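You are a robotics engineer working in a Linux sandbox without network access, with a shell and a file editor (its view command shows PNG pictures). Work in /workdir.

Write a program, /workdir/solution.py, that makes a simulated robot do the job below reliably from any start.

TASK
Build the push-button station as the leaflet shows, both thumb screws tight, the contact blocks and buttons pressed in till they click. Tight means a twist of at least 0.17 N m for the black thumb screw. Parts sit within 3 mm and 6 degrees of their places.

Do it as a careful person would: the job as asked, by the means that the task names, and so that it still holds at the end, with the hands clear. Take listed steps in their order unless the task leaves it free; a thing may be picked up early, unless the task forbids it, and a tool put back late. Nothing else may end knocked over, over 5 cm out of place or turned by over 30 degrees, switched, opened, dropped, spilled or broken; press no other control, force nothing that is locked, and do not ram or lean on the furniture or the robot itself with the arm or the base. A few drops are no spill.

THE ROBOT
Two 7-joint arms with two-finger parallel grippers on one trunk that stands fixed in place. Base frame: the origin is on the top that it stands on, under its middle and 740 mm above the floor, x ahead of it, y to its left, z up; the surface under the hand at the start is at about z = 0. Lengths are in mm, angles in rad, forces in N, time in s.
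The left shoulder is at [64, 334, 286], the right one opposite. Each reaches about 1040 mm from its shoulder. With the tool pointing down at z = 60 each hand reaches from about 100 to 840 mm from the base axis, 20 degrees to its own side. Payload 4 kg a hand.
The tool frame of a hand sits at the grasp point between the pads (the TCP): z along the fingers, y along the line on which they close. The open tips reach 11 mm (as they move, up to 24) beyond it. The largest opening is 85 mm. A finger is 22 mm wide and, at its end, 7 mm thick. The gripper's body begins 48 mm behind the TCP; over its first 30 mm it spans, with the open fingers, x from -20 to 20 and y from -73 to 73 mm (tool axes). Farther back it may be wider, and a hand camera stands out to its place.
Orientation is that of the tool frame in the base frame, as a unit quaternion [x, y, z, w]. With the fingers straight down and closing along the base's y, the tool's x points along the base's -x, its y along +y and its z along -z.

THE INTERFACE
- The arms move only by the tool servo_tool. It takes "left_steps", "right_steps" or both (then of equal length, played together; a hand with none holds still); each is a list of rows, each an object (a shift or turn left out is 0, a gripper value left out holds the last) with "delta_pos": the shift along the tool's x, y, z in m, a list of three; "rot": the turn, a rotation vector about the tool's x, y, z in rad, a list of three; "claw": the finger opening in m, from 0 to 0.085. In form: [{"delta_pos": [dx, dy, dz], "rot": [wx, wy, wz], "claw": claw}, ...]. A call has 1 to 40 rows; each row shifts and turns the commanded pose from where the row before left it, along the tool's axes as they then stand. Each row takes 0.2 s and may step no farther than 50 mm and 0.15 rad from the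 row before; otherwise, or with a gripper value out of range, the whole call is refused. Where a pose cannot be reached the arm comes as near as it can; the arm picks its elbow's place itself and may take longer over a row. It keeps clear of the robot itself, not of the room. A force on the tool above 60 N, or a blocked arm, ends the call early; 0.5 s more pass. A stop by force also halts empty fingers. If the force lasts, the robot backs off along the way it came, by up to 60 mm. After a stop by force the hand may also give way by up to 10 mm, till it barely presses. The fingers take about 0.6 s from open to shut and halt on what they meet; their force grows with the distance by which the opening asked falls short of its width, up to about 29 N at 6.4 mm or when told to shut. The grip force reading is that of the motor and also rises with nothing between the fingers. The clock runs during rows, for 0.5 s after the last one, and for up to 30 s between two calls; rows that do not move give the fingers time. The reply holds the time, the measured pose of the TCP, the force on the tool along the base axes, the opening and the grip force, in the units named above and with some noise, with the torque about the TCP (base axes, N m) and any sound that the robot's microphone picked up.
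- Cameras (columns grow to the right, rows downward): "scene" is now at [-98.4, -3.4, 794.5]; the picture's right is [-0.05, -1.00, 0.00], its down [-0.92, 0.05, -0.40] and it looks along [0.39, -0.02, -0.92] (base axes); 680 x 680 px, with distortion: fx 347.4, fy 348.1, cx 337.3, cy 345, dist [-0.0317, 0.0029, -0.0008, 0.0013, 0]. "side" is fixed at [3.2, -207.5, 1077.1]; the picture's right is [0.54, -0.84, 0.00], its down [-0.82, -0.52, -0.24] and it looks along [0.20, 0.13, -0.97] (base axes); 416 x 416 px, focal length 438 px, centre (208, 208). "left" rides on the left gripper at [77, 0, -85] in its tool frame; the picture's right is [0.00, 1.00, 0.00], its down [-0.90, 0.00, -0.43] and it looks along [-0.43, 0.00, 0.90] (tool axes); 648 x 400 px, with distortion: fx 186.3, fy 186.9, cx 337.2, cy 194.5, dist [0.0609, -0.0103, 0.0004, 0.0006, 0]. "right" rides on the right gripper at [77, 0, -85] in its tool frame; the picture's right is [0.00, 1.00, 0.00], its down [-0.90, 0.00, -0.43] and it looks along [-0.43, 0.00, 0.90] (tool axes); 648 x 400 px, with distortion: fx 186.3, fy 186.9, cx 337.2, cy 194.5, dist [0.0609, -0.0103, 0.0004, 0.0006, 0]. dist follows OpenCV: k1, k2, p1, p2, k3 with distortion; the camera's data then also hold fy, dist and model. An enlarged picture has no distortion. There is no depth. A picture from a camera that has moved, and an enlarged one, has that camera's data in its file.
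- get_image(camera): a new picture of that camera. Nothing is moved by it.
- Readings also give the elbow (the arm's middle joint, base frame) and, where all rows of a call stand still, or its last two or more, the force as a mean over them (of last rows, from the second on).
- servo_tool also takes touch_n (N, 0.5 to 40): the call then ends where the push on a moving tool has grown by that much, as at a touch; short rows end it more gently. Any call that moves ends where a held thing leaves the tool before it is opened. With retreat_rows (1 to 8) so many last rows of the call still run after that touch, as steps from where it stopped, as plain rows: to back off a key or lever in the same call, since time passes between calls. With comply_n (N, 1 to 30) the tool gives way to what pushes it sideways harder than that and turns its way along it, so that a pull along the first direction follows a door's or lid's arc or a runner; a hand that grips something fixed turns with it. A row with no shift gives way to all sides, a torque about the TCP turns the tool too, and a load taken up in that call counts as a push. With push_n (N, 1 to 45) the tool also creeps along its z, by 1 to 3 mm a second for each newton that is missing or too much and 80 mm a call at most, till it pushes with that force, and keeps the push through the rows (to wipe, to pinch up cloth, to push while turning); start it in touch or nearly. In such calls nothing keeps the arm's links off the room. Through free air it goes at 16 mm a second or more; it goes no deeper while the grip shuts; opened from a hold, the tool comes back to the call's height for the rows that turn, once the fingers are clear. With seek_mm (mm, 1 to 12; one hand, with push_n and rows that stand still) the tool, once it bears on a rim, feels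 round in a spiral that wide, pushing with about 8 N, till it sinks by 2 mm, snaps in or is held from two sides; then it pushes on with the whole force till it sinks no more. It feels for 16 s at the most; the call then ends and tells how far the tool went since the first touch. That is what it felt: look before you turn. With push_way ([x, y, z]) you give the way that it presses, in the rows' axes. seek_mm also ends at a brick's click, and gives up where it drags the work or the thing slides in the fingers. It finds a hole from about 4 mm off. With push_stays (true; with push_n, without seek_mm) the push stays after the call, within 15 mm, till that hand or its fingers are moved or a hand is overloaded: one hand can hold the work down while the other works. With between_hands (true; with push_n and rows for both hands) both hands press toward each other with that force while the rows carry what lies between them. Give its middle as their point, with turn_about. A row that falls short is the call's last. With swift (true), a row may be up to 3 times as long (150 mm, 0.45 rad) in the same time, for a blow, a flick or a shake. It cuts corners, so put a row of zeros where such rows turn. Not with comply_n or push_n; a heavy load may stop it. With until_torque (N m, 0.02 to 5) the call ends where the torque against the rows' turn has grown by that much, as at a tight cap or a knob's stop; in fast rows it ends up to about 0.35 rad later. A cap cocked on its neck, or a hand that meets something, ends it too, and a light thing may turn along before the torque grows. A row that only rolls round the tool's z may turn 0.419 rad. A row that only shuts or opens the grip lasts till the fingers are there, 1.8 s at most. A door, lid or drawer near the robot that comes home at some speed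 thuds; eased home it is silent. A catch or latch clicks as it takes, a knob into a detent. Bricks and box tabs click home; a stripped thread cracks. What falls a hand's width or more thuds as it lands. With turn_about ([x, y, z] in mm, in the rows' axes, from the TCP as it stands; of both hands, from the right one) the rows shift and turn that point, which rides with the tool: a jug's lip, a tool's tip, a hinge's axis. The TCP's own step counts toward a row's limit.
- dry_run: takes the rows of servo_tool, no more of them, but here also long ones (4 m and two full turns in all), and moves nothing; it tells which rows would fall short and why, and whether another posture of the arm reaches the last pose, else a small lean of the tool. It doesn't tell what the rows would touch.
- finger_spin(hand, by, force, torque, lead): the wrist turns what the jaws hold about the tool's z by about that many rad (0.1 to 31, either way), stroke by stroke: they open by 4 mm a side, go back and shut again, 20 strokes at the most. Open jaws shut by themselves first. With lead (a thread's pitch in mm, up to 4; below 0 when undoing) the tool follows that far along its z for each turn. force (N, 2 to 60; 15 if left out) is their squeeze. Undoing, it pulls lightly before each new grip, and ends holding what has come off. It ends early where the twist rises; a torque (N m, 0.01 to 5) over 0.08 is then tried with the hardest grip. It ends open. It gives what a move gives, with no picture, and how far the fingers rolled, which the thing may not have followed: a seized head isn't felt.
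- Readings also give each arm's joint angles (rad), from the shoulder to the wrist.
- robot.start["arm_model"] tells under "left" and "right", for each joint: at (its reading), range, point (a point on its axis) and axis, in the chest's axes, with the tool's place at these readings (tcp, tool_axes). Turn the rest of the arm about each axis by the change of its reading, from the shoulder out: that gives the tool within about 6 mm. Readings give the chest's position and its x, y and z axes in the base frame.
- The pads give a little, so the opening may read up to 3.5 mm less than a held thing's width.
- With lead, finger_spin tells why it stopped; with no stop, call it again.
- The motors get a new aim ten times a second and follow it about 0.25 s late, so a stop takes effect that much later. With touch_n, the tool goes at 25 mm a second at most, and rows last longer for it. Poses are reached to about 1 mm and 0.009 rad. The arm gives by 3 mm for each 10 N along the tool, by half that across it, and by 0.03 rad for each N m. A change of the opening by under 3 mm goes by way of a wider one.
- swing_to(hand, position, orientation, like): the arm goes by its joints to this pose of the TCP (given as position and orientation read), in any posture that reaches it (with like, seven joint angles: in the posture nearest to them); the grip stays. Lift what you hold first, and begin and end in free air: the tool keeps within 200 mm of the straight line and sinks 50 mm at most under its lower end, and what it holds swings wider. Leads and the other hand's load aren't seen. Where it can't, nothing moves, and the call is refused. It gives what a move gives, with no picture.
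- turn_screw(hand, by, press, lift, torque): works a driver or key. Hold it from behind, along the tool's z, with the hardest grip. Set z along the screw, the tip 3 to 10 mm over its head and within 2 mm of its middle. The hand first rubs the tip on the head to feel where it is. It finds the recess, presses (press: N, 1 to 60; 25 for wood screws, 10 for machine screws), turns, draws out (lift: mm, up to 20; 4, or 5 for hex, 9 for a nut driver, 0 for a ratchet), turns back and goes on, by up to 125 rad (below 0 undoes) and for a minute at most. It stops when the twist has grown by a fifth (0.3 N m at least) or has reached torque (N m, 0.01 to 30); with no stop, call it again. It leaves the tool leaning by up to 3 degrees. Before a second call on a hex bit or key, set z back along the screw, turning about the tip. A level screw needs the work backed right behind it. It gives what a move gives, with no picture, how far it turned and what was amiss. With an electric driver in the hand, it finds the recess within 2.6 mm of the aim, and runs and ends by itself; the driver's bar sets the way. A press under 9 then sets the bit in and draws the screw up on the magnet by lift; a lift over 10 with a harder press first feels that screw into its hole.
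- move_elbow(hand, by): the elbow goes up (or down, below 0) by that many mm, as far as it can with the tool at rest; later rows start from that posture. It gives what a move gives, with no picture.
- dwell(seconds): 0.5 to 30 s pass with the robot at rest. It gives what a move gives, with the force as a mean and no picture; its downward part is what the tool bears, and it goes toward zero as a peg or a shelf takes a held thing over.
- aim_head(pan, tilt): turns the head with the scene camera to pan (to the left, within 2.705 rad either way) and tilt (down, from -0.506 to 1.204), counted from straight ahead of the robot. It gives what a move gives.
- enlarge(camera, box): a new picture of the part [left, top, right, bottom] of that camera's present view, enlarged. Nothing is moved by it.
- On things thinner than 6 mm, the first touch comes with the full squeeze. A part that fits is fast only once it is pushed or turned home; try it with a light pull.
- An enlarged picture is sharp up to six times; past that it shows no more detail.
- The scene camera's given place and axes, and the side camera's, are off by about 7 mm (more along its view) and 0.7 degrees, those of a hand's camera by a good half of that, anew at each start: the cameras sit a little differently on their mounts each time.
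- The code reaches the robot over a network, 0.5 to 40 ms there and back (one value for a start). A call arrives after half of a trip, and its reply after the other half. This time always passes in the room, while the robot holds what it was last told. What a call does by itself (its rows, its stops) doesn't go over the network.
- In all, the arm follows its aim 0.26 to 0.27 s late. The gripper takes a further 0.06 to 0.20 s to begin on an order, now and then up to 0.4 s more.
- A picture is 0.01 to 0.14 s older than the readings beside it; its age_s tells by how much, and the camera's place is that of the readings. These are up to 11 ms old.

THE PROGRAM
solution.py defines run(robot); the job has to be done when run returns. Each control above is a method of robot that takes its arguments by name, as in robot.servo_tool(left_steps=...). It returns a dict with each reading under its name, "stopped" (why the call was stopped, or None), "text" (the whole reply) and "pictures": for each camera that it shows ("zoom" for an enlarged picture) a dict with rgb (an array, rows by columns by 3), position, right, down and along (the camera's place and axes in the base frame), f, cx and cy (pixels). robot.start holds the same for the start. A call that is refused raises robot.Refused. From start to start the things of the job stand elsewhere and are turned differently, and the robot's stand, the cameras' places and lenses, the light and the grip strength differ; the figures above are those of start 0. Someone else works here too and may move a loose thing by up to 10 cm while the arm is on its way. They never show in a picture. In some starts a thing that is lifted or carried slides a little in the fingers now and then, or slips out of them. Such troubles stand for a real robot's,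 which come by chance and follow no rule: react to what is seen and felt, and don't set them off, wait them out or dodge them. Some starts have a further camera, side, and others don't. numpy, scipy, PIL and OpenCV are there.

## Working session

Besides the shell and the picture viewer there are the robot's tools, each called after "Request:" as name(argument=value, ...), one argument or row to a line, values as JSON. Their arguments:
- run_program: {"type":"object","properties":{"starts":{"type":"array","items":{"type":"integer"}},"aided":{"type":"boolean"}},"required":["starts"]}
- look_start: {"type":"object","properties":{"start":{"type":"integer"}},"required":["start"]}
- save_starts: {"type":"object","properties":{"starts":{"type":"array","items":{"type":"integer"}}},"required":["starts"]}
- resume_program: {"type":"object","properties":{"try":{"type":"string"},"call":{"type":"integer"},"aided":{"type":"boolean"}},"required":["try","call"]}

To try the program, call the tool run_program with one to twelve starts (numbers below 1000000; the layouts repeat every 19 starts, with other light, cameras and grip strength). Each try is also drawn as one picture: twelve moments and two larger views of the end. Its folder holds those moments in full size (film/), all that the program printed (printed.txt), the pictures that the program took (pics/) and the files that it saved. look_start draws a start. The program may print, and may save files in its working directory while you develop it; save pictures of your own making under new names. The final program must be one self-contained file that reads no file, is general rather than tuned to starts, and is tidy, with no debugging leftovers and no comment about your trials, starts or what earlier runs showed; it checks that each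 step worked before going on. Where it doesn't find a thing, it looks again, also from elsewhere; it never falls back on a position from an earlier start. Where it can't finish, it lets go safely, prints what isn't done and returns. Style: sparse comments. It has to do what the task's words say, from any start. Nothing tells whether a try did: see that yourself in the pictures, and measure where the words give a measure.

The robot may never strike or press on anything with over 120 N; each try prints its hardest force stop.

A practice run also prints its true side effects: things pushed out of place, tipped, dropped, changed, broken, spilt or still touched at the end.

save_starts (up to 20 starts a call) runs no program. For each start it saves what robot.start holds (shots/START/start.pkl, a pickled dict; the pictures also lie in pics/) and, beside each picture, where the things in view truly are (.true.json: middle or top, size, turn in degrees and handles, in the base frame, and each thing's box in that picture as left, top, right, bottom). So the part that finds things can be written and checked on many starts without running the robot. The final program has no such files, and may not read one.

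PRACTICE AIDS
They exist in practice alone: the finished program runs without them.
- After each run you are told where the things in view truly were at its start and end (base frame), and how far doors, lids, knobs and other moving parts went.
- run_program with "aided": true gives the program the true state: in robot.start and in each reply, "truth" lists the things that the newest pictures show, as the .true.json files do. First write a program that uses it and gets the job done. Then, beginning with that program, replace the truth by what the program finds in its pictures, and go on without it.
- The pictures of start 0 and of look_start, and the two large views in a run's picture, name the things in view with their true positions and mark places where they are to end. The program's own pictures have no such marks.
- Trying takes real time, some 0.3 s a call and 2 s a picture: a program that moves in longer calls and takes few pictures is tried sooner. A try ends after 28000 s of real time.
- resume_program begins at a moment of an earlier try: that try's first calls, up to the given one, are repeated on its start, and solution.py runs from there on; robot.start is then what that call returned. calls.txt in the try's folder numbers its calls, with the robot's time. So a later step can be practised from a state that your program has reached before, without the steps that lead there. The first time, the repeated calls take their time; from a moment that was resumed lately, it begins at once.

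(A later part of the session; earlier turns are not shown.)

```bash
cd /workdir; cat src/42_plans.py
```

```text
# ---------------------------------------------------------------- planning

# Where parts are pinched: middle, turn of the closing line, width, how far the tips pass the middle, demerit.
BEZEL = [((0, 0, 25.6), 0, 30, 3.5, 0), ((0, 0, 25.6), 0, 30, -1, 0.3), ((0, 0, 11), 0, 22, 6, 0.3), ((0, 0, 11), 0, 22, 2.5, 0.6)]
PINCHES = {
    "block": [((0, 0, 22), 90, 21.9, 5, 0), ((0, 0, 22), 90, 21.9, 1.5, 0.5), ((0, 0, 18), 0, 33.9, 5, 0.3),
              ((0, 0, 18), 0, 33.9, 1, 0.6)],
    "cover": [((x, 0, 8), 0, 57.8, 2.8, abs(x) / 40) for x in (0, -22, 22, -44, 44, -64, 64, -82, 82)],
    "screw": [((0, 0, 26), 0, 22.5, 5, 0), ((0, 0, 26), 0, 22.5, 2.5, 0.5), ((0, 0, 7), 0, 4.6, 5, 1), ((0, 0, 4), 0, 4.6, 2, 1.5)],
    "plate": [*(((x, 17.5, 7.5), 0, 11.8, 1.5, abs(x) / 20) for x in (0, -9, 9)),
              ((0, 14, 6), 90, 35.8, 3, 0.8), ((0, 3, 4), 90, 35.8, 1.5, 1.2), ((0, -9, 4), 90, 35.8, 1.5, 1.5),
              ((0, -13, 2.5), 90, 35.8, 1, 1.6), ((0, 0, 3), 0, 46.8, 1.5, 1.6)],
    "button": BEZEL, "red button": [((0, 0, 41), 0, 34.8, 6, 0), *BEZEL]}
# How far a hand may lean while it puts a part in its place, and the tilts at which it may lay a part aside.
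LEANS = {"block": 16, "cover": 16, "screw": 61, "plate": 16, "button": 46}
LIES = {"block": (0, 90, -90, 180, -180), "cover": (0, 180, -180), "screw": (66, -66, 90, -90, 180, -180), "plate": (0, 180, -180),
        "button": (0, 82, -82, 180, -180)}
STEEPEST = np.radians(66)
HOVER = 80.0

# A hand's way to the pose T: the pose from which it closes in, the posture there, and the opening.
Reach = namedtuple("Reach", "cost hand T hover joints opening")
# What follows the grasp, its purpose, is "fit", "pass" (to the other hand) or "aside". A "drag" has a move instead of a grasp.
Plan = namedtuple("Plan", "cost thing grasp reach purpose move", defaults=[None])
Exchange = namedtuple("Exchange", "cost giver taker grasp")


def cheapest(options):
    return min((option for option in options if option), key=lambda option: option.cost, default=None)


def lean_of(T):
    return np.pi - tilt_of(T)


def spins(shape):
    count = shape.symmetry or 24
    return [turn(z=2 * np.pi * i / count) for i in range(count)]


class Grasp:
    """A hand's pose T in a part's frame: from above, turned by yaw and leaning about its closing line."""

    def __init__(self, shape, yaw, lean, middle, width, depth, demerit):
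        self.shape, self.yaw, self.lean, self.width, self.demerit = shape, yaw, lean, width, demerit
        self.T = shift(*middle) @ turn(z=yaw) @ turn(y=lean) @ DOWN @ shift(z=depth - tip_length(width))
        self.least = width - 4

    @cached_property
    def fits(self):
        return box_distances(hand_boxes(round(self.width + 2)), apply(inv(self.T), self.shape.hull).T).min() > 0.3

    def lies(self, sort):
        """The tilts at which the part can be laid down, the most upright first."""
        return [lie for lie in np.radians(LIES[sort]) if abs(lie + self.lean) < STEEPEST]

    def rests(self, sort):
        return [(4 * (abs(lie) - abs(self.lies(sort)[0])), turn(y=lie) @ turn(z=-self.yaw)) for lie in self.lies(sort)]


class RoughGrasp:
    """A pinch from straight above across whatever a part shows. It may turn as the fingers shut."""

    def __init__(self, thing, yaw, aside, height):
        frame = shift(*thing.middle + [0, 0, height]) @ turn(z=yaw) @ shift(aside)
        x, y, z = apply(inv(frame) @ thing.T, thing.shape.hull).T
        span = y[(np.abs(x) < 13) & (z > -2)]
        self.width, self.least = np.ptp(span), 0.45 * np.ptp(span)
        self.T = inv(thing.T) @ frame @ shift(0, (span.min() + span.max()) / 2, tip_length(self.width)) @ DOWN
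        self.demerit = (height + 4) / 6 + abs(aside) / 8 + self.width / 20

    def rests(self, sort):
        return [(0, pose(axes=(DOWN @ inv(self.T))[:3, :3]))]


@cache
def grasps(kind):
    """On flat parts, a leaning hand stays back so that the fingers' corners go no deeper."""
    shape, sort = SHAPES[kind], kind.split()[-1]
    leans = np.radians([*range(-180, 180, 15), -7.5, 7.5, -22.5, 22.5])
    return [Grasp(shape, np.radians(yaw + spin), lean, middle, width,
                  depth - (sort in ("plate", "cover") and abs(np.sin(lean)) < 0.55) * 11 * abs(np.tan(lean)), demerit)
            for middle, yaw, width, depth, demerit in PINCHES.get(kind) or PINCHES[sort]
            for spin in range(0, 360, 180 if shape.symmetry else 15) for lean in leans
            if width > 20 or (abs(lean) > 2 if sort == "screw" else abs(lean) < 0.2)]


def cramped(gap, ample):
    return ample ** 0.5 * max(0, 1 - gap / ample) ** 2


def good_enough(options):
    """The first option that costs next to nothing, else the cheapest."""
    best = None
    for option in options:
        best = cheapest([best, option])
        if best and best.cost < 0.1:
            break
    return best


class Planner:
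    """Plans for the room as it stands now; the part to be moved, and any that are ignored, are no obstacles."""

    def __init__(self, body, thing=None, ignored=()):
        self.body, self.room, self.thing = body, body.room, thing
        self.cloud, self.known = self.room.cloud([thing, *ignored]), {}

    def remembered(self, function, T, *arguments):
        key = (function.__name__, np.round(T[:3] * [50, 50, 50, 1]).astype(int).tobytes(), *arguments)
            self.known[key] = function(T, *arguments)

    def clearance(self, T, width, placing):
        """The cost of the tightness round a hand that takes or leaves a part at T, and the best opening; or None."""
        least, ample = (0.2, 2.5) if placing else (1.0, 6)
        gaps = np.array(self.room.hand_room(self.cloud, T, width))
        for way in (T @ shift(z=-HOVER), shift(z=30) @ T, shift(z=70) @ T):
            if gaps[0] < least or gaps[1] < 3:
                return None
            gaps = np.minimum(gaps, self.room.hand_room(self.cloud, way, width + 4))
        options = []
        for spare in (12, 8, 4) if placing else (22, 14, 9, 6):
            fingers, body = np.minimum(gaps, self.room.hand_room(self.cloud, T, width + spare))
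            if fingers >= least and body >= 3:
                options.append((cramped(min(fingers, spare / 2), ample) + cramped(body, 14), width + spare))
                if fingers >= min(spare / 2, ample):
                    break
        return min(options, default=None)

    def reach(self, T, hand, width, placing=False):
        room = self.remembered(self.clearance, T, width, placing)
        if not room or self.room.bars(hand, T):
            return None
        back, above = T @ shift(z=-HOVER), shift(z=max(65, 135 - T[2, 3]) if placing else 70) @ T
        poses = [above, T, back] if placing else [back, T, above]
        found = self.body.posture(self.cloud, hand, poses, 6)
        return found and Reach(room[0] + found[0], hand, T, poses[0], found[1][0], room[1])

    def berth(self, hand, grasp, grip, goal):
        """The best way for a hand to bring the part to its goal."""
        if lean_of(goal @ inv(grip)) > np.radians(LEANS[self.thing.sort] + 4):
            return None
        poses = sorted((goal @ spin @ inv(grip) for spin in spins(self.thing.shape)),
                       key=lambda T: -np.trace(T[:3, :3].T @ self.body.aim[hand][:3, :3]))
        return good_enough(self.remembered(self.reach, T, hand, grasp.width, True) for T in poses)

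    @cached_property
    def skylines(self):
        """For the table and for the boards: what rises over them, seen from above."""
        points = self.cloud.points[self.cloud.points[:, 2] < 200]
        return {level: cKDTree(points[points[:, 2] > level + 2, :2]) for level in (0, BOARD_TOP)}

    def margin(self, T):
        """How much free table or board would surround the part at T."""
        points = apply(T, self.thing.shape.hull[::5])
        return self.skylines[BOARD_TOP if points[:, 2].min() > BOARD_TOP / 2 else 0].query(points[:, :2])[0].min()

    @cached_property
    def spots(self):
        """Free places on the table and the boards, the best first."""
        grid = lifted(np.array(list(product(range(150, 561, 25), range(-425, 426, 25)))), 0.0)
        radius = min(self.thing.shape.radius, 40)
        for board in (thing for thing in self.room.things if thing.sort == "board"):
            inside = (board.shape.corners[:, :2].max(0) - np.abs(apply(inv(board.T), grid)[:, :2])).min(1)
            grid[inside > 0, 2] = np.where(inside[inside > 0] > radius + 15, BOARD_TOP, np.nan)
        grid = grid[(grid[:, 2] >= 0) & (self.room.on_table(grid) > 100)]
        free = np.where(grid[:, 2] > 0, *(self.skylines[level].query(grid[:, :2])[0] for level in (BOARD_TOP, 0)))
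        merit = np.minimum(free, self.thing.shape.radius + 85) - np.linalg.norm(grid - [320, 0, 0], axis=1) / 12
        merit[(free < radius + 25) | (np.linalg.norm((grid - self.thing.middle)[:, :2], axis=1) < 50)] = -np.inf
        found = []
        while len(found) < 10 and np.isfinite(merit.max()):
            found.append(grid[merit.argmax()])
            merit[np.linalg.norm(grid - found[-1], axis=1) < 70] = -np.inf
        return found

    def siding(self, hand, grasp, grip):
        """The best way for a hand to lay the part aside, as upright as it can."""
        shape = self.thing.shape
        for demerit, attitude in grasp.rests(self.thing.sort):
            rest = attitude @ shift(*-shape.middle)
            rest[2, 3] -= apply(rest, shape.corners)[:, 2].min()
            places = (shift(*spot) @ turn(z=heading) @ rest for spot in self.spots for heading in np.arange(8) * np.pi / 4)
            reaches = (self.remembered(self.reach, T @ inv(grip), hand, grasp.width, True) for T in places if self.margin(T) > 15)
            best = good_enough(islice(filter(None, reaches), 10))
            if best:
                return best._replace(cost=best.cost + demerit)

    def vacant(self, reach, grasp, grip):
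        """Whether the place at which a part was to be laid aside is still free."""
        return self.clearance(reach.T, grasp.width, True) and self.margin(reach.T @ grip) > 8

    def takers(self, grasp, grip):
        """Grasps from the part's top that keep clear of the hand which holds it, the best first."""
        giver, options = apply(inv(grip), hand_points(round(grasp.width + 8))), []
        for taker in grasps(self.thing.kind):
            if abs(taker.lean) < 0.3 and taker.fits:
                boxes = hand_boxes(round(taker.width + 12))
                gap = min(box_distances(boxes, apply(inv(taker.T @ shift(z=z)), giver).T).min() for z in (0, -20))
                if gap > 5:
                    options.append((taker.demerit + 3 * abs(taker.lean) + cramped(gap, 20) / 2, taker))
        return sorted(options, key=lambda option: option[0])[:6]

    def exchange(self, hand, grasp, grip):
        """The best way to pass the part to the other hand in mid-air, with the two hands facing each other."""
        def meeting(demerit, taker, spot, roll):
            across = unit(inv(grip)[:3, 2] - taker.T[:3, 2]) * (1 if hand == "right" else -1)
            ahead = unit(np.cross(across, taker.T[:3, 0]))
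            part = shift(*spot) @ turn(y=roll) @ inv(pose(self.thing.shape.middle, np.c_[ahead, across, np.cross(ahead, across)]))
            if self.cloud.distances(apply(part, self.thing.shape.hull[::7]), 40).min() < 30:
                return None
            reaches = []
            for who, T in ((hand, part @ inv(grip)), (other(hand), part @ taker.T)):
                poses = [T, T @ shift(z=-HOVER)][::1 if who == hand else -1]
                found = (min(min(self.room.hand_room(self.cloud, stop, 85)) for stop in poses) > 20
                         and not self.room.bars(who, T) and self.body.posture(self.cloud, who, poses))
                if not found:
                    return None
                reaches.append(Reach(found[0], who, T, poses[0], found[1][0], taker.width + 12))
            return Exchange(demerit + sum(reach.cost for reach in reaches) + (spot[2] - 170) / 100, *reaches, taker)

        spots = [(x, y, z) for z in (170, 220, 280) for x, y in ((380, 0), (330, 0), (380, 80), (380, -80))]
        options = (meeting(*taker, spot, roll) for taker in self.takers(grasp, grip) for spot in spots for roll in np.arange(8) * np.pi / 4)
        return cheapest(islice(filter(None, options), 8))

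    def detour(self, hand, T):
        length, angle = apart(self.body.aim[hand], T @ shift(z=-HOVER))
        return 0.4 * min(1, length / 60 + angle / 0.5) + angle / 20 + length / 2000

    def plan(self, purpose, goal=None):
        """The best way to take the part for this purpose."""
        def effort(grasp):
            T = self.thing.T @ grasp.T
            if lean_of(T) > STEEPEST or abs(T[2, 1]) > 0.55:
                return np.inf
            if purpose == "fit":
                onward = 2.5 * abs(grasp.lean) + 0.6 * (grasp.lean != 0) if abs(np.degrees(grasp.lean)) < LEANS[self.thing.sort] else np.inf
            elif purpose == "pass":
                onward = 4 + 2.5 * (np.pi - abs(grasp.lean)) if abs(grasp.lean) > 1.5 else np.inf
            else:
                onward = min((4 * abs(lie) + (lie + grasp.lean) ** 2 for lie in grasp.lies(self.thing.sort)), default=np.inf)
            slant = 1.5 * lean_of(T) ** 2 + abs(T[2, 1]) * (self.thing.shape.symmetry == 0)
            return grasp.demerit + slant + onward

        sequel = {"fit": partial(self.berth, goal=goal), "pass": self.exchange, "aside": self.siding}[purpose]
        options = [(base + self.detour(hand, self.thing.T @ grasp.T), hand, grasp) for grasp in grasps(self.thing.kind)
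                   if (base := effort(grasp)) < np.inf for hand in HANDS]
        best, limit = None, np.inf
        for base, hand, grasp in sorted(options, key=lambda option: option[0]):
            if base > limit:
                break
            T = self.thing.T @ grasp.T
            room = self.remembered(self.clearance, T, grasp.width, False) if grasp.fits else None
            reach = room and base + room[0] < (best.cost if best else np.inf) and self.reach(T, hand, grasp.width)
            if not reach or best and base + reach.cost > best.cost:
                continue
            onward = sequel(hand, grasp, inv(grasp.T))
            if onward:
                best = cheapest([best, Plan(base + reach.cost + onward.cost, self.thing, grasp, reach, purpose)])
                limit = min(limit, base + 1.5, base + reach.cost + min(onward.cost, 0.9) - 0.1)
        return best

    def rough(self):
        """The best way to lay the part aside when there is no room for a proper grasp."""
        best, half = None, np.ptp(self.thing.corners[:, 2]) / 2
        options = [RoughGrasp(self.thing, yaw_of(self.room.box.T) + yaw, aside, height) for yaw, aside, height
                   in product(np.arange(36) * np.pi / 18, (0, -6, 6), (max(-4, 2 - half), 0, half / 4))]
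        for grasp, hand in product(sorted(options, key=lambda grasp: grasp.demerit), HANDS):
            if grasp.width > 62 or best and grasp.demerit > best.cost:
                continue
            reach = self.reach(self.thing.T @ grasp.T, hand, grasp.width)
            if reach:
                best = cheapest([best, Plan(grasp.demerit + reach.cost + self.detour(hand, reach.T), self.thing, grasp, reach, "aside")])
        return best

    def drag(self):
        """The best way to pull the part, with the fingertips on its top, to where it can be grasped."""
        thing, heading = self.thing, yaw_of(self.room.box.T)
        skin, top = apply(thing.T, thing.shape.hull[::3]), thing.corners[:, 2].max()
        walls = cKDTree(self.cloud.points[self.cloud.points[:, 2] > skin[:, 2].min() + 7])
        grips = [RoughGrasp(thing, heading + yaw, 0, 0) for yaw in np.arange(18) * np.pi / 18]

        def rubbing(offset):
            return np.isfinite(walls.query(skin + offset, distance_upper_bound=2.0)[0]).sum()

        def tightness(offset):
            rooms = (min(self.room.hand_room(self.cloud, shift(*offset) @ thing.T @ grasp.T, grasp.width + 6))
                     for grasp in grips if grasp.width < 62)
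            return 2 * cramped(max(rooms, default=0), 8)

        options, now = [], rubbing(np.zeros(3))
        for length, way in product((6, 12, 20, 30, 45), apply(turn(z=heading), lifted(circle(1, sides=16), 0))):
            if all(rubbing(way * length * part) <= now + 3 for part in (1, 0.75, 0.5, 0.25)):
                options.append((length / 40 + tightness(way * length), way * length))
        best = None
        for cost, offset in sorted(options, key=lambda option: option[0])[:6]:
            for ahead, yaw in product((0, 6), np.arange(12) * np.pi / 6 + heading):
                T = shift(*(thing.middle + ahead * unit(offset))[:2], top - 2 + tip_length(0)) @ turn(z=yaw) @ DOWN
                if all(min(self.room.hand_room(self.cloud, shift(*offset * part - [0, 0, 4]) @ T, 0)) > 1 for part in (0, 0.5, 1)):
                    for reach in filter(None, (self.remembered(self.reach, T, hand, 0, True) for hand in HANDS)):
                        total = cost + reach.cost / 2 + ahead / 20 + self.detour(reach.hand, T)
                        best = cheapest([best, Plan(total, thing, None, reach, "drag", shift(*offset))])
        return best

    def lookout(self, spot, hands=HANDS, distance=120.0, heading=None):
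        """A pose from which a hand's camera has the spot in sight; with a heading, turned about that way."""
        options = []
        for lean, aside in ((0, (0, 0)), (0, (0, 80)), (0, (0, -80)), (-0.5, (0, 0)), (0.5, (0, 0)), (0, (-90, 0))):
            for yaw in np.arange(12) * np.pi / 6:
                T = shift(*spot) @ turn(z=yaw) @ turn(y=lean) @ DOWN @ shift(*aside, -distance)
                sight = np.linspace(apply(T, [77, 0, -85]), spot + [0, 0, 60], 12)[:-3]
                if min(self.room.hand_room(self.cloud, T, 85)) < 20 or self.cloud.distances(sight, 40).min() < 25:
                    continue
                askew = 0 if heading is None else 1 - np.cos(yaw - heading)
                for hand in hands:
                    found = not self.room.bars(hand, T) and self.body.posture(self.cloud, hand, [T])
                    options.append(found and Reach(found[0] + 2 * askew, hand, T, T, found[1][0], 85))
            if any(options):
                return cheapest(options)

    def sweep(self, T, width):
        """The least room round a hand that rolls through a whole turn at T."""
        return min(min(self.room.hand_room(self.cloud, T @ turn(z=angle), width)) for angle in np.arange(16) * np.pi / 8)

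    def overhead(self, top, width):
        """The best way to bring a hand with this opening straight down on the part, with its tips at this height."""
        poses = [levelled(self.thing.T) @ turn(z=yaw) @ shift(z=top + tip_length(width)) @ DOWN for yaw in np.arange(12) * np.pi / 6]
        return cheapest(self.reach(T, hand, width, True) for T in poses for hand in HANDS)


def plan_for(body, parts, goal):
    """Take one of the parts to the goal, if there is one; else turn it, clear a neighbour away or pull it free."""
    plan = None
    if goal is not None:
        plan = cheapest(Planner(body, part).plan("fit", goal) for part in parts)
        plan = plan or cheapest(Planner(body, part).plan("pass") for part in parts if part.sort in ("cover", "plate") or part.T[2, 2] < -0.7)
    if not plan or plan.cost > 3 and plan.purpose == "fit":
        aside = cheapest(Planner(body, part).plan("aside") for part in parts if not (plan and part.shifted))
        plan = cheapest([plan, aside and aside._replace(cost=aside.cost + 2.2)])
    if plan:
        return plan
    for part in parts:
        neighbours = [thing for thing in body.room.things if thing.loose and thing is not part
                      and np.linalg.norm(thing.middle - part.middle) < thing.shape.radius + part.shape.radius + 70]
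        for neighbour in sorted(neighbours, key=lambda thing: np.linalg.norm(thing.middle - part.middle)):
            plan = Planner(body, part, [neighbour]).plan("aside") and Planner(body, neighbour).plan("aside")
            if plan:
                return plan
    return cheapest(Planner(body, part).rough() for part in parts) or cheapest(Planner(body, part).drag() for part in parts)
```

Request:
run_program(
  starts=[300,301,302,303,304,305,306,307],
)

```text
start 300: the program ran to its end; ended at 525 s after 325 calls; force stops 0; side effects: none; picture: runs/032_start300/film.png
truly, at the start (base frame, mm): station box middle [303.0, 20.0, 25.0], turned 1.0 degrees; station cover middle [409.0, 435.0, 17.0], turned -60.0 degrees; green legend plate middle [271.0, -159.0, 22.0], turned -90.0 degrees; red legend plate middle [271.0, -227.0, 22.0], turned -90.0 degrees; blue legend plate middle [271.0, -91.0, 22.0], turned -90.0 degrees; green contact block middle [404.0, 216.0, 22.0], turned -27.0 degrees; red contact block middle [231.0, 255.0, 27.0], turned 139.0 degrees; green contact block middle [199.0, 199.0, 17.0], turned 146.0 degrees; black thumb screw middle [166.0, 435.0, 9.0], turned 142.0 degrees; black thumb screw middle [214.0, 109.0, 16.0], turned -24.0 degrees; green push button middle [187.0, -100.0, 17.0], turned 29.0 degrees; red push button middle [414.0, -94.0, 35.0], turned -132.0 degrees; blue push button middle [224.0, -297.0, 17.0], turned -72.0 degrees; button board middle [325.0, -159.0, 16.0], turned -90.0 degrees; button station leaflet middle [569.0, 73.0, 133.0], turned -92.0 degrees; contact board middle [319.0, 350.0, 13.0], turned -90.0 degrees
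truly, at the end (base frame, mm): station box middle [303.0, 20.0, 25.0], turned 1.0 degrees; station cover middle [409.0, 435.0, 17.0], turned -60.0 degrees; green legend plate middle [271.0, -159.0, 22.0], turned -90.0 degrees; red legend plate middle [271.0, -227.0, 22.0], turned -90.0 degrees; blue legend plate middle [271.0, -91.0, 22.0], turned -90.0 degrees; green contact block middle [351.0, 16.0, 25.0], turned 0.0 degrees; red contact block middle [303.0, 15.0, 25.0], turned -179.0 degrees; green contact block middle [255.0, 15.0, 25.0], turned -180.0 degrees; black thumb screw middle [166.0, 435.0, 9.0], turned 142.0 degrees; black thumb screw middle [214.0, 109.0, 16.0], turned -24.0 degrees; green push button middle [187.0, -100.0, 17.0], turned 29.0 degrees; red push button middle [414.0, -94.0, 35.0], turned -132.0 degrees; blue push button middle [224.0, -297.0, 17.0], turned -72.0 degrees
solution.py:769: RuntimeWarning: invalid value encountered in sqrt
  return np.sqrt(57.15 ** 2 - (width / 2 - 5.5) ** 2) - 32.8
204 ['cover'] advance: Trouble('there is no room to look')
214 ['cover'] advance: Trouble('there is no room to look')
224 ['cover'] advance: Trouble('there is no room to look')
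234 ['cover'] advance: Trouble('there is no room to look')
244 ['cover'] advance: Trouble('there is no room to look')
254 ['cover'] advance: Trouble('there is no room to look')
264 ['cover'] advance: Trouble('there is no room to look')
274 ['cover'] advance: Trouble('there is no room to look')
284 ['cover'] advance: Trouble('there is no room to look')
294 ['cover'] advance: Trouble('there is no room to look')
304 ['cover'] advance: Trouble('there is no room to look')
314 ['cover'] advance: Trouble('there is no room to look')
Not done: cover, left screw, right screw, left green plate, middle red plate, right blue plate, left green button, right blue button, middle red button

start 301: the program ran to its end; ended at 1418 s after 736 calls; force stops 0; side effects: none; picture: runs/032_start301/film.png
truly, at the start (base frame, mm): station box middle [233.0, 91.0, 25.0], turned -83.0 degrees; station cover middle [232.0, 502.0, 7.0], turned -2.0 degrees; green legend plate middle [207.0, -184.0, 22.0], turned -88.0 degrees; red legend plate middle [210.0, -252.0, 22.0], turned -88.0 degrees; blue legend plate middle [204.0, -117.0, 22.0], turned -88.0 degrees; green contact block middle [156.0, 300.0, 22.0], turned 90.0 degrees; red contact block middle [340.0, 111.0, 17.0], turned 108.0 degrees; green contact block middle [158.0, 367.0, 23.0], turned 42.0 degrees; black thumb screw middle [306.0, 413.0, 26.0], turned 56.0 degrees; black thumb screw middle [394.0, 300.0, 16.0], turned -120.0 degrees; green push button middle [412.0, -177.0, 17.0], turned -158.0 degrees; red push button middle [403.0, -27.0, 25.0], turned 177.0 degrees; blue push button middle [123.0, 20.0, 17.0], turned -67.0 degrees; button station leaflet middle [560.0, 131.0, 133.0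], turned -90.0 degrees; contact board middle [269.0, 350.0, 13.0], turned -90.0 degrees; button board middle [261.0, -182.0, 16.0], turned -88.0 degrees
truly, at the end (base frame, mm): station box middle [234.0, 89.0, 25.0], turned -83.0 degrees; station cover middle [234.0, 89.0, 53.0], turned -83.0 degrees; green legend plate middle [229.0, 137.0, 63.0], turned -83.0 degrees; red legend plate middle [235.0, 89.0, 63.0], turned -83.0 degrees; blue legend plate middle [241.0, 42.0, 63.0], turned -83.0 degrees; green contact block middle [223.0, 136.0, 25.0], turned -82.0 degrees; red contact block middle [229.0, 88.0, 25.0], turned 97.0 degrees; green contact block middle [235.0, 40.0, 25.0], turned -83.0 degrees; black thumb screw middle [245.0, 2.0, 60.0], turned -122.0 degrees; black thumb screw middle [223.0, 175.0, 60.0], turned -148.0 degrees; green push button middle [223.0, 136.0, 60.0], turned -121.0 degrees; red push button middle [229.0, 88.0, 68.0], turned 171.0 degrees; blue push button middle [235.0, 40.0, 60.0], turned -44.0 degrees
solution.py:769: RuntimeWarning: invalid value encountered in sqrt
  return np.sqrt(57.15 ** 2 - (width / 2 - 5.5) ** 2) - 32.8
270 ['cover'] advance: Trouble('there is no room to look')
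300 ['cover'] advance: Trouble('the left hand was stopped: stopped in row 3 (left hand): the held thing left the tool; the commanded pose is now the measured one')
The station is built.

start 302: the program ran to its end; ended at 1266 s after 583 calls; force stops 0; side effects: none; picture: runs/032_start302/film.png
truly, at the start (base frame, mm): station box middle [265.0, -104.0, 25.0], turned 99.0 degrees; station cover middle [371.0, 235.0, 15.0], turned -95.0 degrees; green legend plate middle [225.0, -348.0, 22.0], turned -93.0 degrees; red legend plate middle [222.0, -415.0, 22.0], turned -93.0 degrees; blue legend plate middle [228.0, -280.0, 22.0], turned -93.0 degrees; green contact block middle [217.0, 302.0, 17.0], turned -99.0 degrees; red contact block middle [123.0, -239.0, 17.0], turned -3.0 degrees; green contact block middle [123.0, -169.0, 17.0], turned -91.0 degrees; black thumb screw middle [266.0, 68.0, 26.0], turned 6.0 degrees; black thumb screw middle [386.0, -45.0, 16.0], turned 176.0 degrees; green push button middle [363.0, -513.0, 17.0], turned -151.0 degrees; red push button middle [160.0, -61.0, 25.0], turned -171.0 degrees; button station leaflet middle [556.0, -91.0, 133.0], turned -92.0 degrees; button board middle [279.0, -350.0, 16.0], turned -93.0 degrees; contact board middle [269.0, 150.0, 13.0], turned -90.0 degrees
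truly, at the end (base frame, mm): station box middle [266.0, -105.0, 25.0], turned 99.0 degrees; station cover middle [266.0, -105.0, 53.0], turned 99.0 degrees; green legend plate middle [272.0, -153.0, 63.0], turned 99.0 degrees; red legend plate middle [264.0, -106.0, 63.0], turned 99.0 degrees; blue legend plate middle [257.0, -58.0, 63.0], turned 99.0 degrees; green contact block middle [278.0, -151.0, 25.0], turned -80.0 degrees; red contact block middle [271.0, -104.0, 25.0], turned 100.0 degrees; green contact block middle [263.0, -57.0, 25.0], turned 99.0 degrees; black thumb screw middle [252.0, -19.0, 60.0], turned -36.0 degrees; black thumb screw middle [280.0, -191.0, 60.0], turned 131.0 degrees; green push button middle [278.0, -151.0, 60.0], turned 173.0 degrees; red push button middle [271.0, -104.0, 68.0], turned -177.0 degrees; blue push button middle [263.0, -57.0, 60.0], turned 81.0 degrees
The station is built.

start 303: the program ran to its end; ended at 1176 s after 605 calls; force stops 0; side effects: none; picture: runs/032_start303/film.png
truly, at the start (base frame, mm): station box middle [291.0, 27.0, 25.0], turned -25.0 degrees; station cover middle [406.0, 312.0, 17.0], turned 82.0 degrees; green legend plate middle [266.0, -260.0, 22.0], turned -90.0 degrees; red legend plate middle [266.0, -328.0, 22.0], turned -90.0 degrees; blue legend plate middle [266.0, -192.0, 22.0], turned -90.0 degrees; green contact block middle [201.0, 206.0, 17.0], turned -8.0 degrees; red contact block middle [165.0, -104.0, 17.0], turned 76.0 degrees; green contact block middle [210.0, 408.0, 17.0], turned -168.0 degrees; black thumb screw middle [153.0, 207.0, 16.0], turned -174.0 degrees; black thumb screw middle [196.0, 314.0, 16.0], turned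 -95.0 degrees; green push button middle [417.0, -393.0, 17.0], turned 157.0 degrees; red push button middle [462.0, -233.0, 15.0], turned -100.0 degrees; blue push button middle [412.0, -171.0, 27.0], turned 82.0 degrees; button station leaflet middle [614.0, 12.0, 133.0], turned -92.0 degrees; button board middle [319.0, -260.0, 16.0], turned -90.0 degrees; contact board middle [343.0, 257.0, 13.0], turned -90.0 degrees
truly, at the end (base frame, mm): station box middle [293.0, 27.0, 25.0], turned -25.0 degrees; station cover middle [293.0, 27.0, 53.0], turned -25.0 degrees; green legend plate middle [250.0, 49.0, 63.0], turned -25.0 degrees; red legend plate middle [293.0, 29.0, 63.0], turned -25.0 degrees; blue legend plate middle [337.0, 8.0, 63.0], turned -25.0 degrees; green contact block middle [247.0, 43.0, 25.0], turned -25.0 degrees; red contact block middle [290.0, 22.0, 25.0], turned 155.0 degrees; green contact block middle [334.0, 2.0, 25.0], turned 155.0 degrees; black thumb screw middle [214.0, 64.0, 60.0], turned 149.0 degrees; black thumb screw middle [371.0, -10.0, 60.0], turned -128.0 degrees; green push button middle [247.0, 43.0, 60.0], turned 162.0 degrees; red push button middle [290.0, 22.0, 68.0], turned -145.0 degrees; blue push button middle [334.0, 2.0, 60.0], turned 87.0 degrees
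The station is built.

start 304: the program ran to its end; ended at 2052 s after 895 calls; force stops 0; side effects: none; picture: runs/032_start304/film.png
truly, at the start (base frame, mm): station box middle [361.0, -79.0, 25.0], turned 95.0 degrees; station cover middle [156.0, 236.0, 7.0], turned -95.0 degrees; green legend plate middle [254.0, -321.0, 22.0], turned -89.0 degrees; red legend plate middle [255.0, -389.0, 22.0], turned -89.0 degrees; blue legend plate middle [253.0, -253.0, 22.0], turned -89.0 degrees; green contact block middle [220.0, 126.0, 27.0], turned -165.0 degrees; red contact block middle [197.0, -100.0, 17.0], turned 75.0 degrees; green contact block middle [437.0, 70.0, 17.0], turned -1.0 degrees; black thumb screw middle [222.0, 313.0, 26.0], turned 139.0 degrees; black thumb screw middle [233.0, 75.0, 16.0], turned 99.0 degrees; green push button middle [150.0, -216.0, 17.0], turned -134.0 degrees; red push button middle [400.0, -421.0, 35.0], turned -84.0 degrees; blue push button middle [314.0, -373.0, 27.0], turned -135.0 degrees; button station leaflet middle [584.0, 15.0, 133.0], turned -84.0 degrees; button board middle [307.0, -320.0, 16.0], turned -89.0 degrees
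truly, at the end (base frame, mm): station box middle [361.0, -80.0, 25.0], turned 95.0 degrees; station cover middle [361.0, -80.0, 53.0], turned 95.0 degrees; green legend plate middle [254.0, -321.0, 22.0], turned -89.0 degrees; red legend plate middle [255.0, -389.0, 22.0], turned -89.0 degrees; blue legend plate middle [253.0, -253.0, 22.0], turned -89.0 degrees; green contact block middle [362.0, -32.0, 25.0], turned -85.0 degrees; red contact block middle [366.0, -79.0, 25.0], turned 95.0 degrees; green contact block middle [370.0, -127.0, 25.0], turned -85.0 degrees; black thumb screw middle [369.0, -167.0, 60.0], turned 39.0 degrees; black thumb screw middle [85.0, 18.0, 12.0], turned 164.0 degrees; green push button middle [150.0, -216.0, 17.0], turned -134.0 degrees; red push button middle [400.0, -421.0, 35.0], turned -84.0 degrees; blue push button middle [314.0, -373.0, 27.0], turned -135.0 degrees
231 ['left screw'] advance: Trouble('the right arm was stopped: stopped (right hand): the held thing left the tool; the commanded pose is now the measured one')
510 ['right screw'] advance: Trouble('no screw can be found')
662 ['right screw'] advance: Trouble('no screw can be found')
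814 ['right screw'] advance: Trouble('no screw can be found')
Not done: right screw, left green plate, middle red plate, right blue plate, left green button, right blue button, middle red button

start 305: the program ran to its end; ended at 1160 s after 583 calls; force stops 0; side effects: none; picture: runs/032_start305/film.png
truly, at the start (base frame, mm): station box middle [290.0, -27.0, 25.0], turned -9.0 degrees; station cover middle [411.0, 317.0, 14.0], turned 137.0 degrees; green legend plate middle [274.0, -285.0, 22.0], turned -89.0 degrees; red legend plate middle [275.0, -353.0, 22.0], turned -89.0 degrees; blue legend plate middle [273.0, -217.0, 22.0], turned -89.0 degrees; green contact block middle [357.0, 166.0, 27.0], turned -111.0 degrees; red contact block middle [177.0, -171.0, 17.0], turned -79.0 degrees; green contact block middle [345.0, -142.0, 17.0], turned 179.0 degrees; black thumb screw middle [198.0, 339.0, 16.0], turned -90.0 degrees; black thumb screw middle [256.0, 381.0, 16.0], turned -180.0 degrees; green push button middle [422.0, -373.0, 27.0], turned -42.0 degrees; red push button middle [208.0, -372.0, 25.0], turned -22.0 degrees; blue push button middle [344.0, -468.0, 17.0], turned 116.0 degrees; button station leaflet middle [577.0, -52.0, 133.0], turned -85.0 degrees; button board middle [328.0, -284.0, 16.0], turned -89.0 degrees; contact board middle [334.0, 191.0, 13.0], turned -89.0 degrees
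truly, at the end (base frame, mm): station box middle [290.0, -27.0, 25.0], turned -8.0 degrees; station cover middle [290.0, -26.0, 53.0], turned -8.0 degrees; green legend plate middle [243.0, -18.0, 63.0], turned -8.0 degrees; red legend plate middle [290.0, -24.0, 63.0], turned -8.0 degrees; blue legend plate middle [338.0, -31.0, 63.0], turned -8.0 degrees; green contact block middle [337.0, -38.0, 25.0], turned 172.0 degrees; red contact block middle [289.0, -32.0, 25.0], turned 171.0 degrees; green contact block middle [242.0, -25.0, 25.0], turned 171.0 degrees; black thumb screw middle [204.0, -15.0, 60.0], turned -119.0 degrees; black thumb screw middle [376.0, -39.0, 60.0], turned 145.0 degrees; green push button middle [242.0, -25.0, 60.0], turned -50.0 degrees; red push button middle [289.0, -31.0, 68.0], turned -14.0 degrees; blue push button middle [337.0, -38.0, 60.0], turned 123.0 degrees
The station is built.

start 306: the program ran to its end; ended at 1249 s after 651 calls; force stops 0; side effects: none; picture: runs/032_start306/film.png
truly, at the start (base frame, mm): station box middle [250.0, -20.0, 25.0], turned -26.0 degrees; station cover middle [394.0, 335.0, 17.0], turned -83.0 degrees; green legend plate middle [266.0, -260.0, 22.0], turned -90.0 degrees; red legend plate middle [266.0, -328.0, 22.0], turned -90.0 degrees; blue legend plate middle [266.0, -192.0, 22.0], turned -90.0 degrees; green contact block middle [429.0, 83.0, 17.0], turned 42.0 degrees; red contact block middle [243.0, 315.0, 27.0], turned 68.0 degrees; green contact block middle [165.0, 133.0, 17.0], turned 129.0 degrees; black thumb screw middle [177.0, 359.0, 16.0], turned -29.0 degrees; black thumb screw middle [270.0, 193.0, 26.0], turned 54.0 degrees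; green push button middle [416.0, -344.0, 27.0], turned 141.0 degrees; red push button middle [434.0, -103.0, 25.0], turned -16.0 degrees; blue push button middle [207.0, -399.0, 17.0], turned -176.0 degrees; button station leaflet middle [605.0, -119.0, 133.0], turned -87.0 degrees; button board middle [319.0, -260.0, 16.0], turned -90.0 degrees; contact board middle [316.0, 284.0, 13.0], turned -89.0 degrees
truly, at the end (base frame, mm): station box middle [249.0, -19.0, 25.0], turned -25.0 degrees; station cover middle [248.0, -19.0, 53.0], turned -25.0 degrees; green legend plate middle [206.0, 2.0, 63.0], turned -25.0 degrees; red legend plate middle [249.0, -18.0, 63.0], turned -25.0 degrees; blue legend plate middle [293.0, -38.0, 63.0], turned -25.0 degrees; green contact block middle [203.0, -3.0, 25.0], turned 155.0 degrees; red contact block middle [246.0, -24.0, 25.0], turned 155.0 degrees; green contact block middle [290.0, -44.0, 25.0], turned 155.0 degrees; black thumb screw middle [328.0, -56.0, 60.0], turned -64.0 degrees; black thumb screw middle [170.0, 18.0, 60.0], turned 17.0 degrees; green push button middle [203.0, -3.0, 60.0], turned 146.0 degrees; red push button middle [246.0, -24.0, 68.0], turned -11.0 degrees; blue push button middle [290.0, -44.0, 60.0], turned -171.0 degrees
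104 ['right green block'] advance: Trouble("the green block doesn't lie as it did")
The station is built.

start 307: the program ran to its end; ended at 1468 s after 790 calls; force stops 0; side effects: none; picture: runs/032_start307/film.png
truly, at the start (base frame, mm): station box middle [236.0, -143.0, 25.0], turned -2.0 degrees; station cover middle [356.0, 187.0, 17.0], turned 76.0 degrees; green legend plate middle [199.0, -381.0, 22.0], turned -86.0 degrees; red legend plate middle [204.0, -448.0, 22.0], turned -86.0 degrees; blue legend plate middle [193.0, -313.0, 22.0], turned -86.0 degrees; green contact block middle [135.0, 295.0, 17.0], turned 172.0 degrees; red contact block middle [117.0, 48.0, 17.0], turned -121.0 degrees; green contact block middle [204.0, 143.0, 27.0], turned 47.0 degrees; black thumb screw middle [217.0, 289.0, 16.0], turned -147.0 degrees; black thumb screw middle [263.0, 13.0, 16.0], turned -109.0 degrees; green push button middle [398.0, -343.0, 17.0], turned 103.0 degrees; red push button middle [171.0, -33.0, 25.0], turned 56.0 degrees; blue push button middle [399.0, -122.0, 17.0], turned 145.0 degrees; button station leaflet middle [557.0, -45.0, 133.0], turned -93.0 degrees; button board middle [252.0, -376.0, 16.0], turned -86.0 degrees; contact board middle [269.0, 150.0, 13.0], turned -90.0 degrees
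truly, at the end (base frame, mm): station box middle [234.0, -144.0, 25.0], turned -2.0 degrees; station cover middle [234.0, -144.0, 53.0], turned -2.0 degrees; green legend plate middle [186.0, -141.0, 63.0], turned -2.0 degrees; red legend plate middle [234.0, -142.0, 63.0], turned -2.0 degrees; blue legend plate middle [282.0, -144.0, 63.0], turned -2.0 degrees; green contact block middle [282.0, -150.0, 25.0], turned 178.0 degrees; red contact block middle [234.0, -149.0, 25.0], turned 178.0 degrees; green contact block middle [186.0, -147.0, 25.0], turned -2.0 degrees; black thumb screw middle [147.0, -141.0, 60.0], turned -127.0 degrees; black thumb screw middle [321.0, -147.0, 60.0], turned -113.0 degrees; green push button middle [186.0, -147.0, 60.0], turned 27.0 degrees; red push button middle [234.0, -149.0, 68.0], turned 54.0 degrees; blue push button middle [282.0, -150.0, 60.0], turned 144.0 degrees
313 ['left screw'] advance: Trouble("the screw doesn't lie as it did")
The station is built.
```

```bash
cd /workdir; cat dev/lg.sh; dev/lg.sh 032_start300 150 225 'trim|said' 260; echo; dev/lg.sh 032_start301 225 310 'trim' 260
```

```text
#!/bin/bash
# lg.sh RUN from to : log lines between two call numbers
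awk -v a=$2 -v b=$3 '$1+0>=a && $1+0<=b' /workdir/runs/$1*/log.txt | grep -v -E "${4:-trim |adopt .* no }" | cut -c1-${5:-210}
 153    240 push 8  [48.3 -4.6 13. ] t0.2 y179.7 F [-1.4 -2.   6.5] w 22.0 
 154    242 push 15  [47.9 -5.1  7.9] t0.1 y179.9 F [-2.5 -3.8 11.5] w 22.0 heard: snap
 155    243 push 1  [47.9 -5.2  8. ] t0.1 y179.7 F [-0.2  0.1  0.7] w 22.0 
 159    248 station v60 wide True [1.78 0.06 0.06] [0.96] [0.96]
 160    248 seat v61 green block s0.96 [47.6 -5.1  9. ] t1.1 y179.4
 160    248 == end right green block part True done True real 406 cpu 60 peak 307 MB
 160    248 == begin middle red block try 1
 160    248 PLAN red block right cost 0.6/0.0 w21.9+22 lean 0 slant 0 fit at [231.5 254.8  26.7] 0.1s
 163    254 scan right v62 [231.5 254.8  26.7] gone [] missing []
 164    254 refresh v63 True red block [230.9 254.9  26.7] t0 s0.95 c813 sc1631 moved [-0.6  0.   0. ] t0 n1
 164    254 PLAN red block right cost 0.0/0.0 w21.9+22 lean 0 slant 0 fit at [230.9 254.9  26.7] 0.2s
 165    254 == take 
 169    259 confirm v64 True s0.99 moved [-0.2 -0.1  0.1]
 182    272 in_hand v65 True change [0.9 0.2 0.3] [-0.2 -0.   0.1] vs nominal [0.1 0.2 0.1] [-0.2 -0.3  0.1] ['0.93/748', '0.93/763'] w 22.1
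 182    272 == deliver  middle red block
 186    278 in_hand v66 True change [-0.  -0.   0.1] [-0.1  0.1  0. ] vs nominal [0.  0.1 0.1] [-0.3 -0.2  0.1] ['0.95/640', '0.94/627'] w 22.1
 187    278 station v67 near True [-0.19  0.16 -0.18] [0.87] [0.87]
 198    291 push 8  [ 0.2 -5.7  7.9] t0.1 y-179.7 F [-0.5 -1.4  5. ] w 22.1 heard: snap
 199    293 push 1  [ 0.2 -5.7  8. ] t0.1 y-179.7 F [ 0.3 -0.2  0.8] w 22.1 
 203    297 station v68 wide True [0.01 0.08 0.17] [0.94] [0.94]
 204    297 seat v69 red block s0.98 [ 0.  -4.9  8.5] t0.5 y179.9
 204    297 == end middle red block part True done True real 468 cpu 63 peak 307 MB
 204    297 == begin cover try 1
 204    297 PLAN None 1.7s
 204    297 == examine 
 204    297 TROUBLE there is no room to look [85.0, 33.7]
 204    297 == recover
 206    302 == hunt 
 208    305 scan scene v70 [320.   0.   0.] gone [] missing []
 210    305 adopt scene v72 no cover [409.2 435.3  18.4] t1 s0.96 c7199 sc12795
 210    305 scan scene v71 [320. 330.   0.] gone [] missing []
 211    305 scan scene v73 [ 320. -330.    0.] gone [] missing []
 211    305 == review
 214    313 station v74 wide True [-0.   -0.64  0.33] [0.93] [0.93]
 214    313 == begin cover try 2
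 214    313 PLAN None 1.7s
 214    313 == examine 
 214    313 TROUBLE there is no room to look [85.0, 33.7]
 214    313 == recover
 216    317 == hunt 
 218    323 scan scene v75 [320.   0.   0.] gone [] missing []
 220    323 adopt scene v77 no cover [408.8 435.   19.1] t1 s0.96 c7069 sc12606
 220    323 scan scene v76 [320. 330.   0.] gone [] missing []
 221    323 scan scene v78 [ 320. -330.    0.] gone [] missing []
 221    323 == review
 224    331 station v79 wide True [ 0.19  0.4  -0.08] [0.95] [0.95]
 224    331 == begin cover try 3
 224    331 PLAN None 1.4s
 224    331 == examine 
 224    331 TROUBLE there is no room to look [85.0, 33.7]
 224    331 == recover

 225    384 refresh v68 True red block [339.8 110.9  16.7] t0 s0.96 c840 sc1703 moved [-0.  -0.6  0. ] t0 n1
 225    384 PLAN red block right cost 0.0/0.0 w21.9+22 lean 0 slant 0 fit at [339.8 110.9  16.7] 0.2s
 226    384 == take 
 230    388 confirm v69 True s0.96 moved [0.  0.  0.2]
 241    400 in_hand v70 True change [-0.4  0.1  0.2] [ 0.2  0.4 -0.1] vs nominal [-0.6  0.1 -0. ] [ 0.2  0.4 -0.1] ['0.96/901', '0.98/888'] w 22.2
 241    400 == deliver  middle red block
 245    403 in_hand v71 True change [-0.   0.   0.1] [ 0.1  0.1 -0.1] vs nominal [-0.6  0.1  0. ] [ 0.3  0.5 -0.2] ['0.95/768', '0.94/780'] w 22.2
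 246    403 station v72 near True [0.23 0.13 0.05] [0.79] [0.79]
 257    417 push 8  [ 0.1 -5.1  8.2] t0.3 y-179.9 F [-0.7 -1.5  5.7] w 22.2 heard: snap
 258    419 push 1  [ 0.1 -5.1  8.2] t0.3 y-179.9 F [-0.3 -0.2  1. ] w 22.2 
 262    423 station v73 wide True [-0.2   0.14  0.02] [0.92] [0.92]
 263    423 seat v74 red block s0.94 [-0.  -5.2  8.3] t0.2 y180.0
 263    423 == end middle red block part True done True real 600 cpu 75 peak 375 MB
 263    423 == begin cover try 1
 263    423 PLAN cover right cost 6.6/0.0 w57.8+22 lean -165 slant 18 pass at [ 488.4 -152.6   58.6] 3.9s
 267    435 adopt right v76 no cover [560.3 -46.9  36. ] t22 s0.32 c9808 sc2964
 268    435 adopt right v77 TAKEN cover [561.5 -48.   27. ] t166 s0.62 c10935 sc6651
 268    435 scan right v75 [ 488.4 -152.6   58.6] gone ['cover'] missing []
 269    435 refresh v78 True green button [ 412.1 -177.    17.2] t0 s0.91 c479 sc1334 moved [-0.7 -0.5 -0. ] t0 n1
 270    435 refresh v79 True green button [ 412.1 -177.    17.2] t0 s0.91 c479 sc1334 moved [0. 0. 0.] t166 n0
 270    435 PLAN None 2.5s
 270    435 == examine 
 270    435 TROUBLE there is no room to look [46.0, 79.8]
 270    435 == recover
 272    443 == hunt 
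 274    446 scan scene v80 [320.   0.   0.] gone [] missing []
 276    446 adopt scene v82 TAKEN cover [225.  495.9  14.7] t6 s0.75 c3381 sc4374
 276    446 scan scene v81 [320. 330.   0.] gone ['cover'] missing []
 277    446 scan scene v83 [ 320. -330.    0.] gone [] missing []
 277    446 == review
 280    457 station v84 wide True [0.1  0.53 0.05] [0.96] [0.96]
 280    457 == begin cover try 2
 280    457 PLAN cover left cost 4.9/1.9 w57.8+6 lean -15 slant 17 fit at [225.  495.9  14.7] 2.8s
 284    471 scan left v85 [225.  495.9  14.7] gone [] missing []
 285    471 refresh v86 True cover [231.5 502.2   5.7] t1 s0.91 c10152 sc15105 moved [ 6.5  6.3 -9. ] t1 n1
 285    471 PLAN cover left cost 4.5/1.5 w57.8+22 lean -15 slant 15 fit at [231.5 502.2   5.7] 2.6s
 288    479 scan left v87 [231.5 502.2   5.7] gone [] missing []
 289    479 refresh v88 True cover [231.7 502.4   5.9] t0 s0.95 c9750 sc14028 moved [0.2 0.2 0.2] t0 n1
 289    479 PLAN cover left cost 4.5/1.8 w57.8+22 lean -15 slant 15 fit at [231.7 502.4   5.9] 2.8s
 290    479 == take 
 293    484 confirm v89 True s0.95 moved [-0.  -0.2 -0. ]
 300    492 said servo_tool stopped in row 3 (left hand): the held thing left the tool; the commanded pose is now the measured one
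 300    494 TROUBLE the left hand was stopped: stopped in row 3 (left hand): the held thing left the tool; the commanded pose is now the measured one [0.0, 85.1]
 300    494 == recover
 304    498 == hunt 
 306    501 scan scene v90 [320.   0.   0.] gone [] missing ['cover']
 308    501 adopt scene v92 TAKEN cover [220.7 507.3  14.4] t179 s0.77 c2840 sc3567
 309    501 adopt scene v93 no green block [ 29.2 295.7  15.9] t96 s0.48 c86 sc136
 310    501 adopt scene v94 TAKEN screw [306.6 399.   21.6] t91 s0.80 c294 sc534
 310    501 scan scene v91 [320. 330.   0.] gone ['screw'] missing []
```

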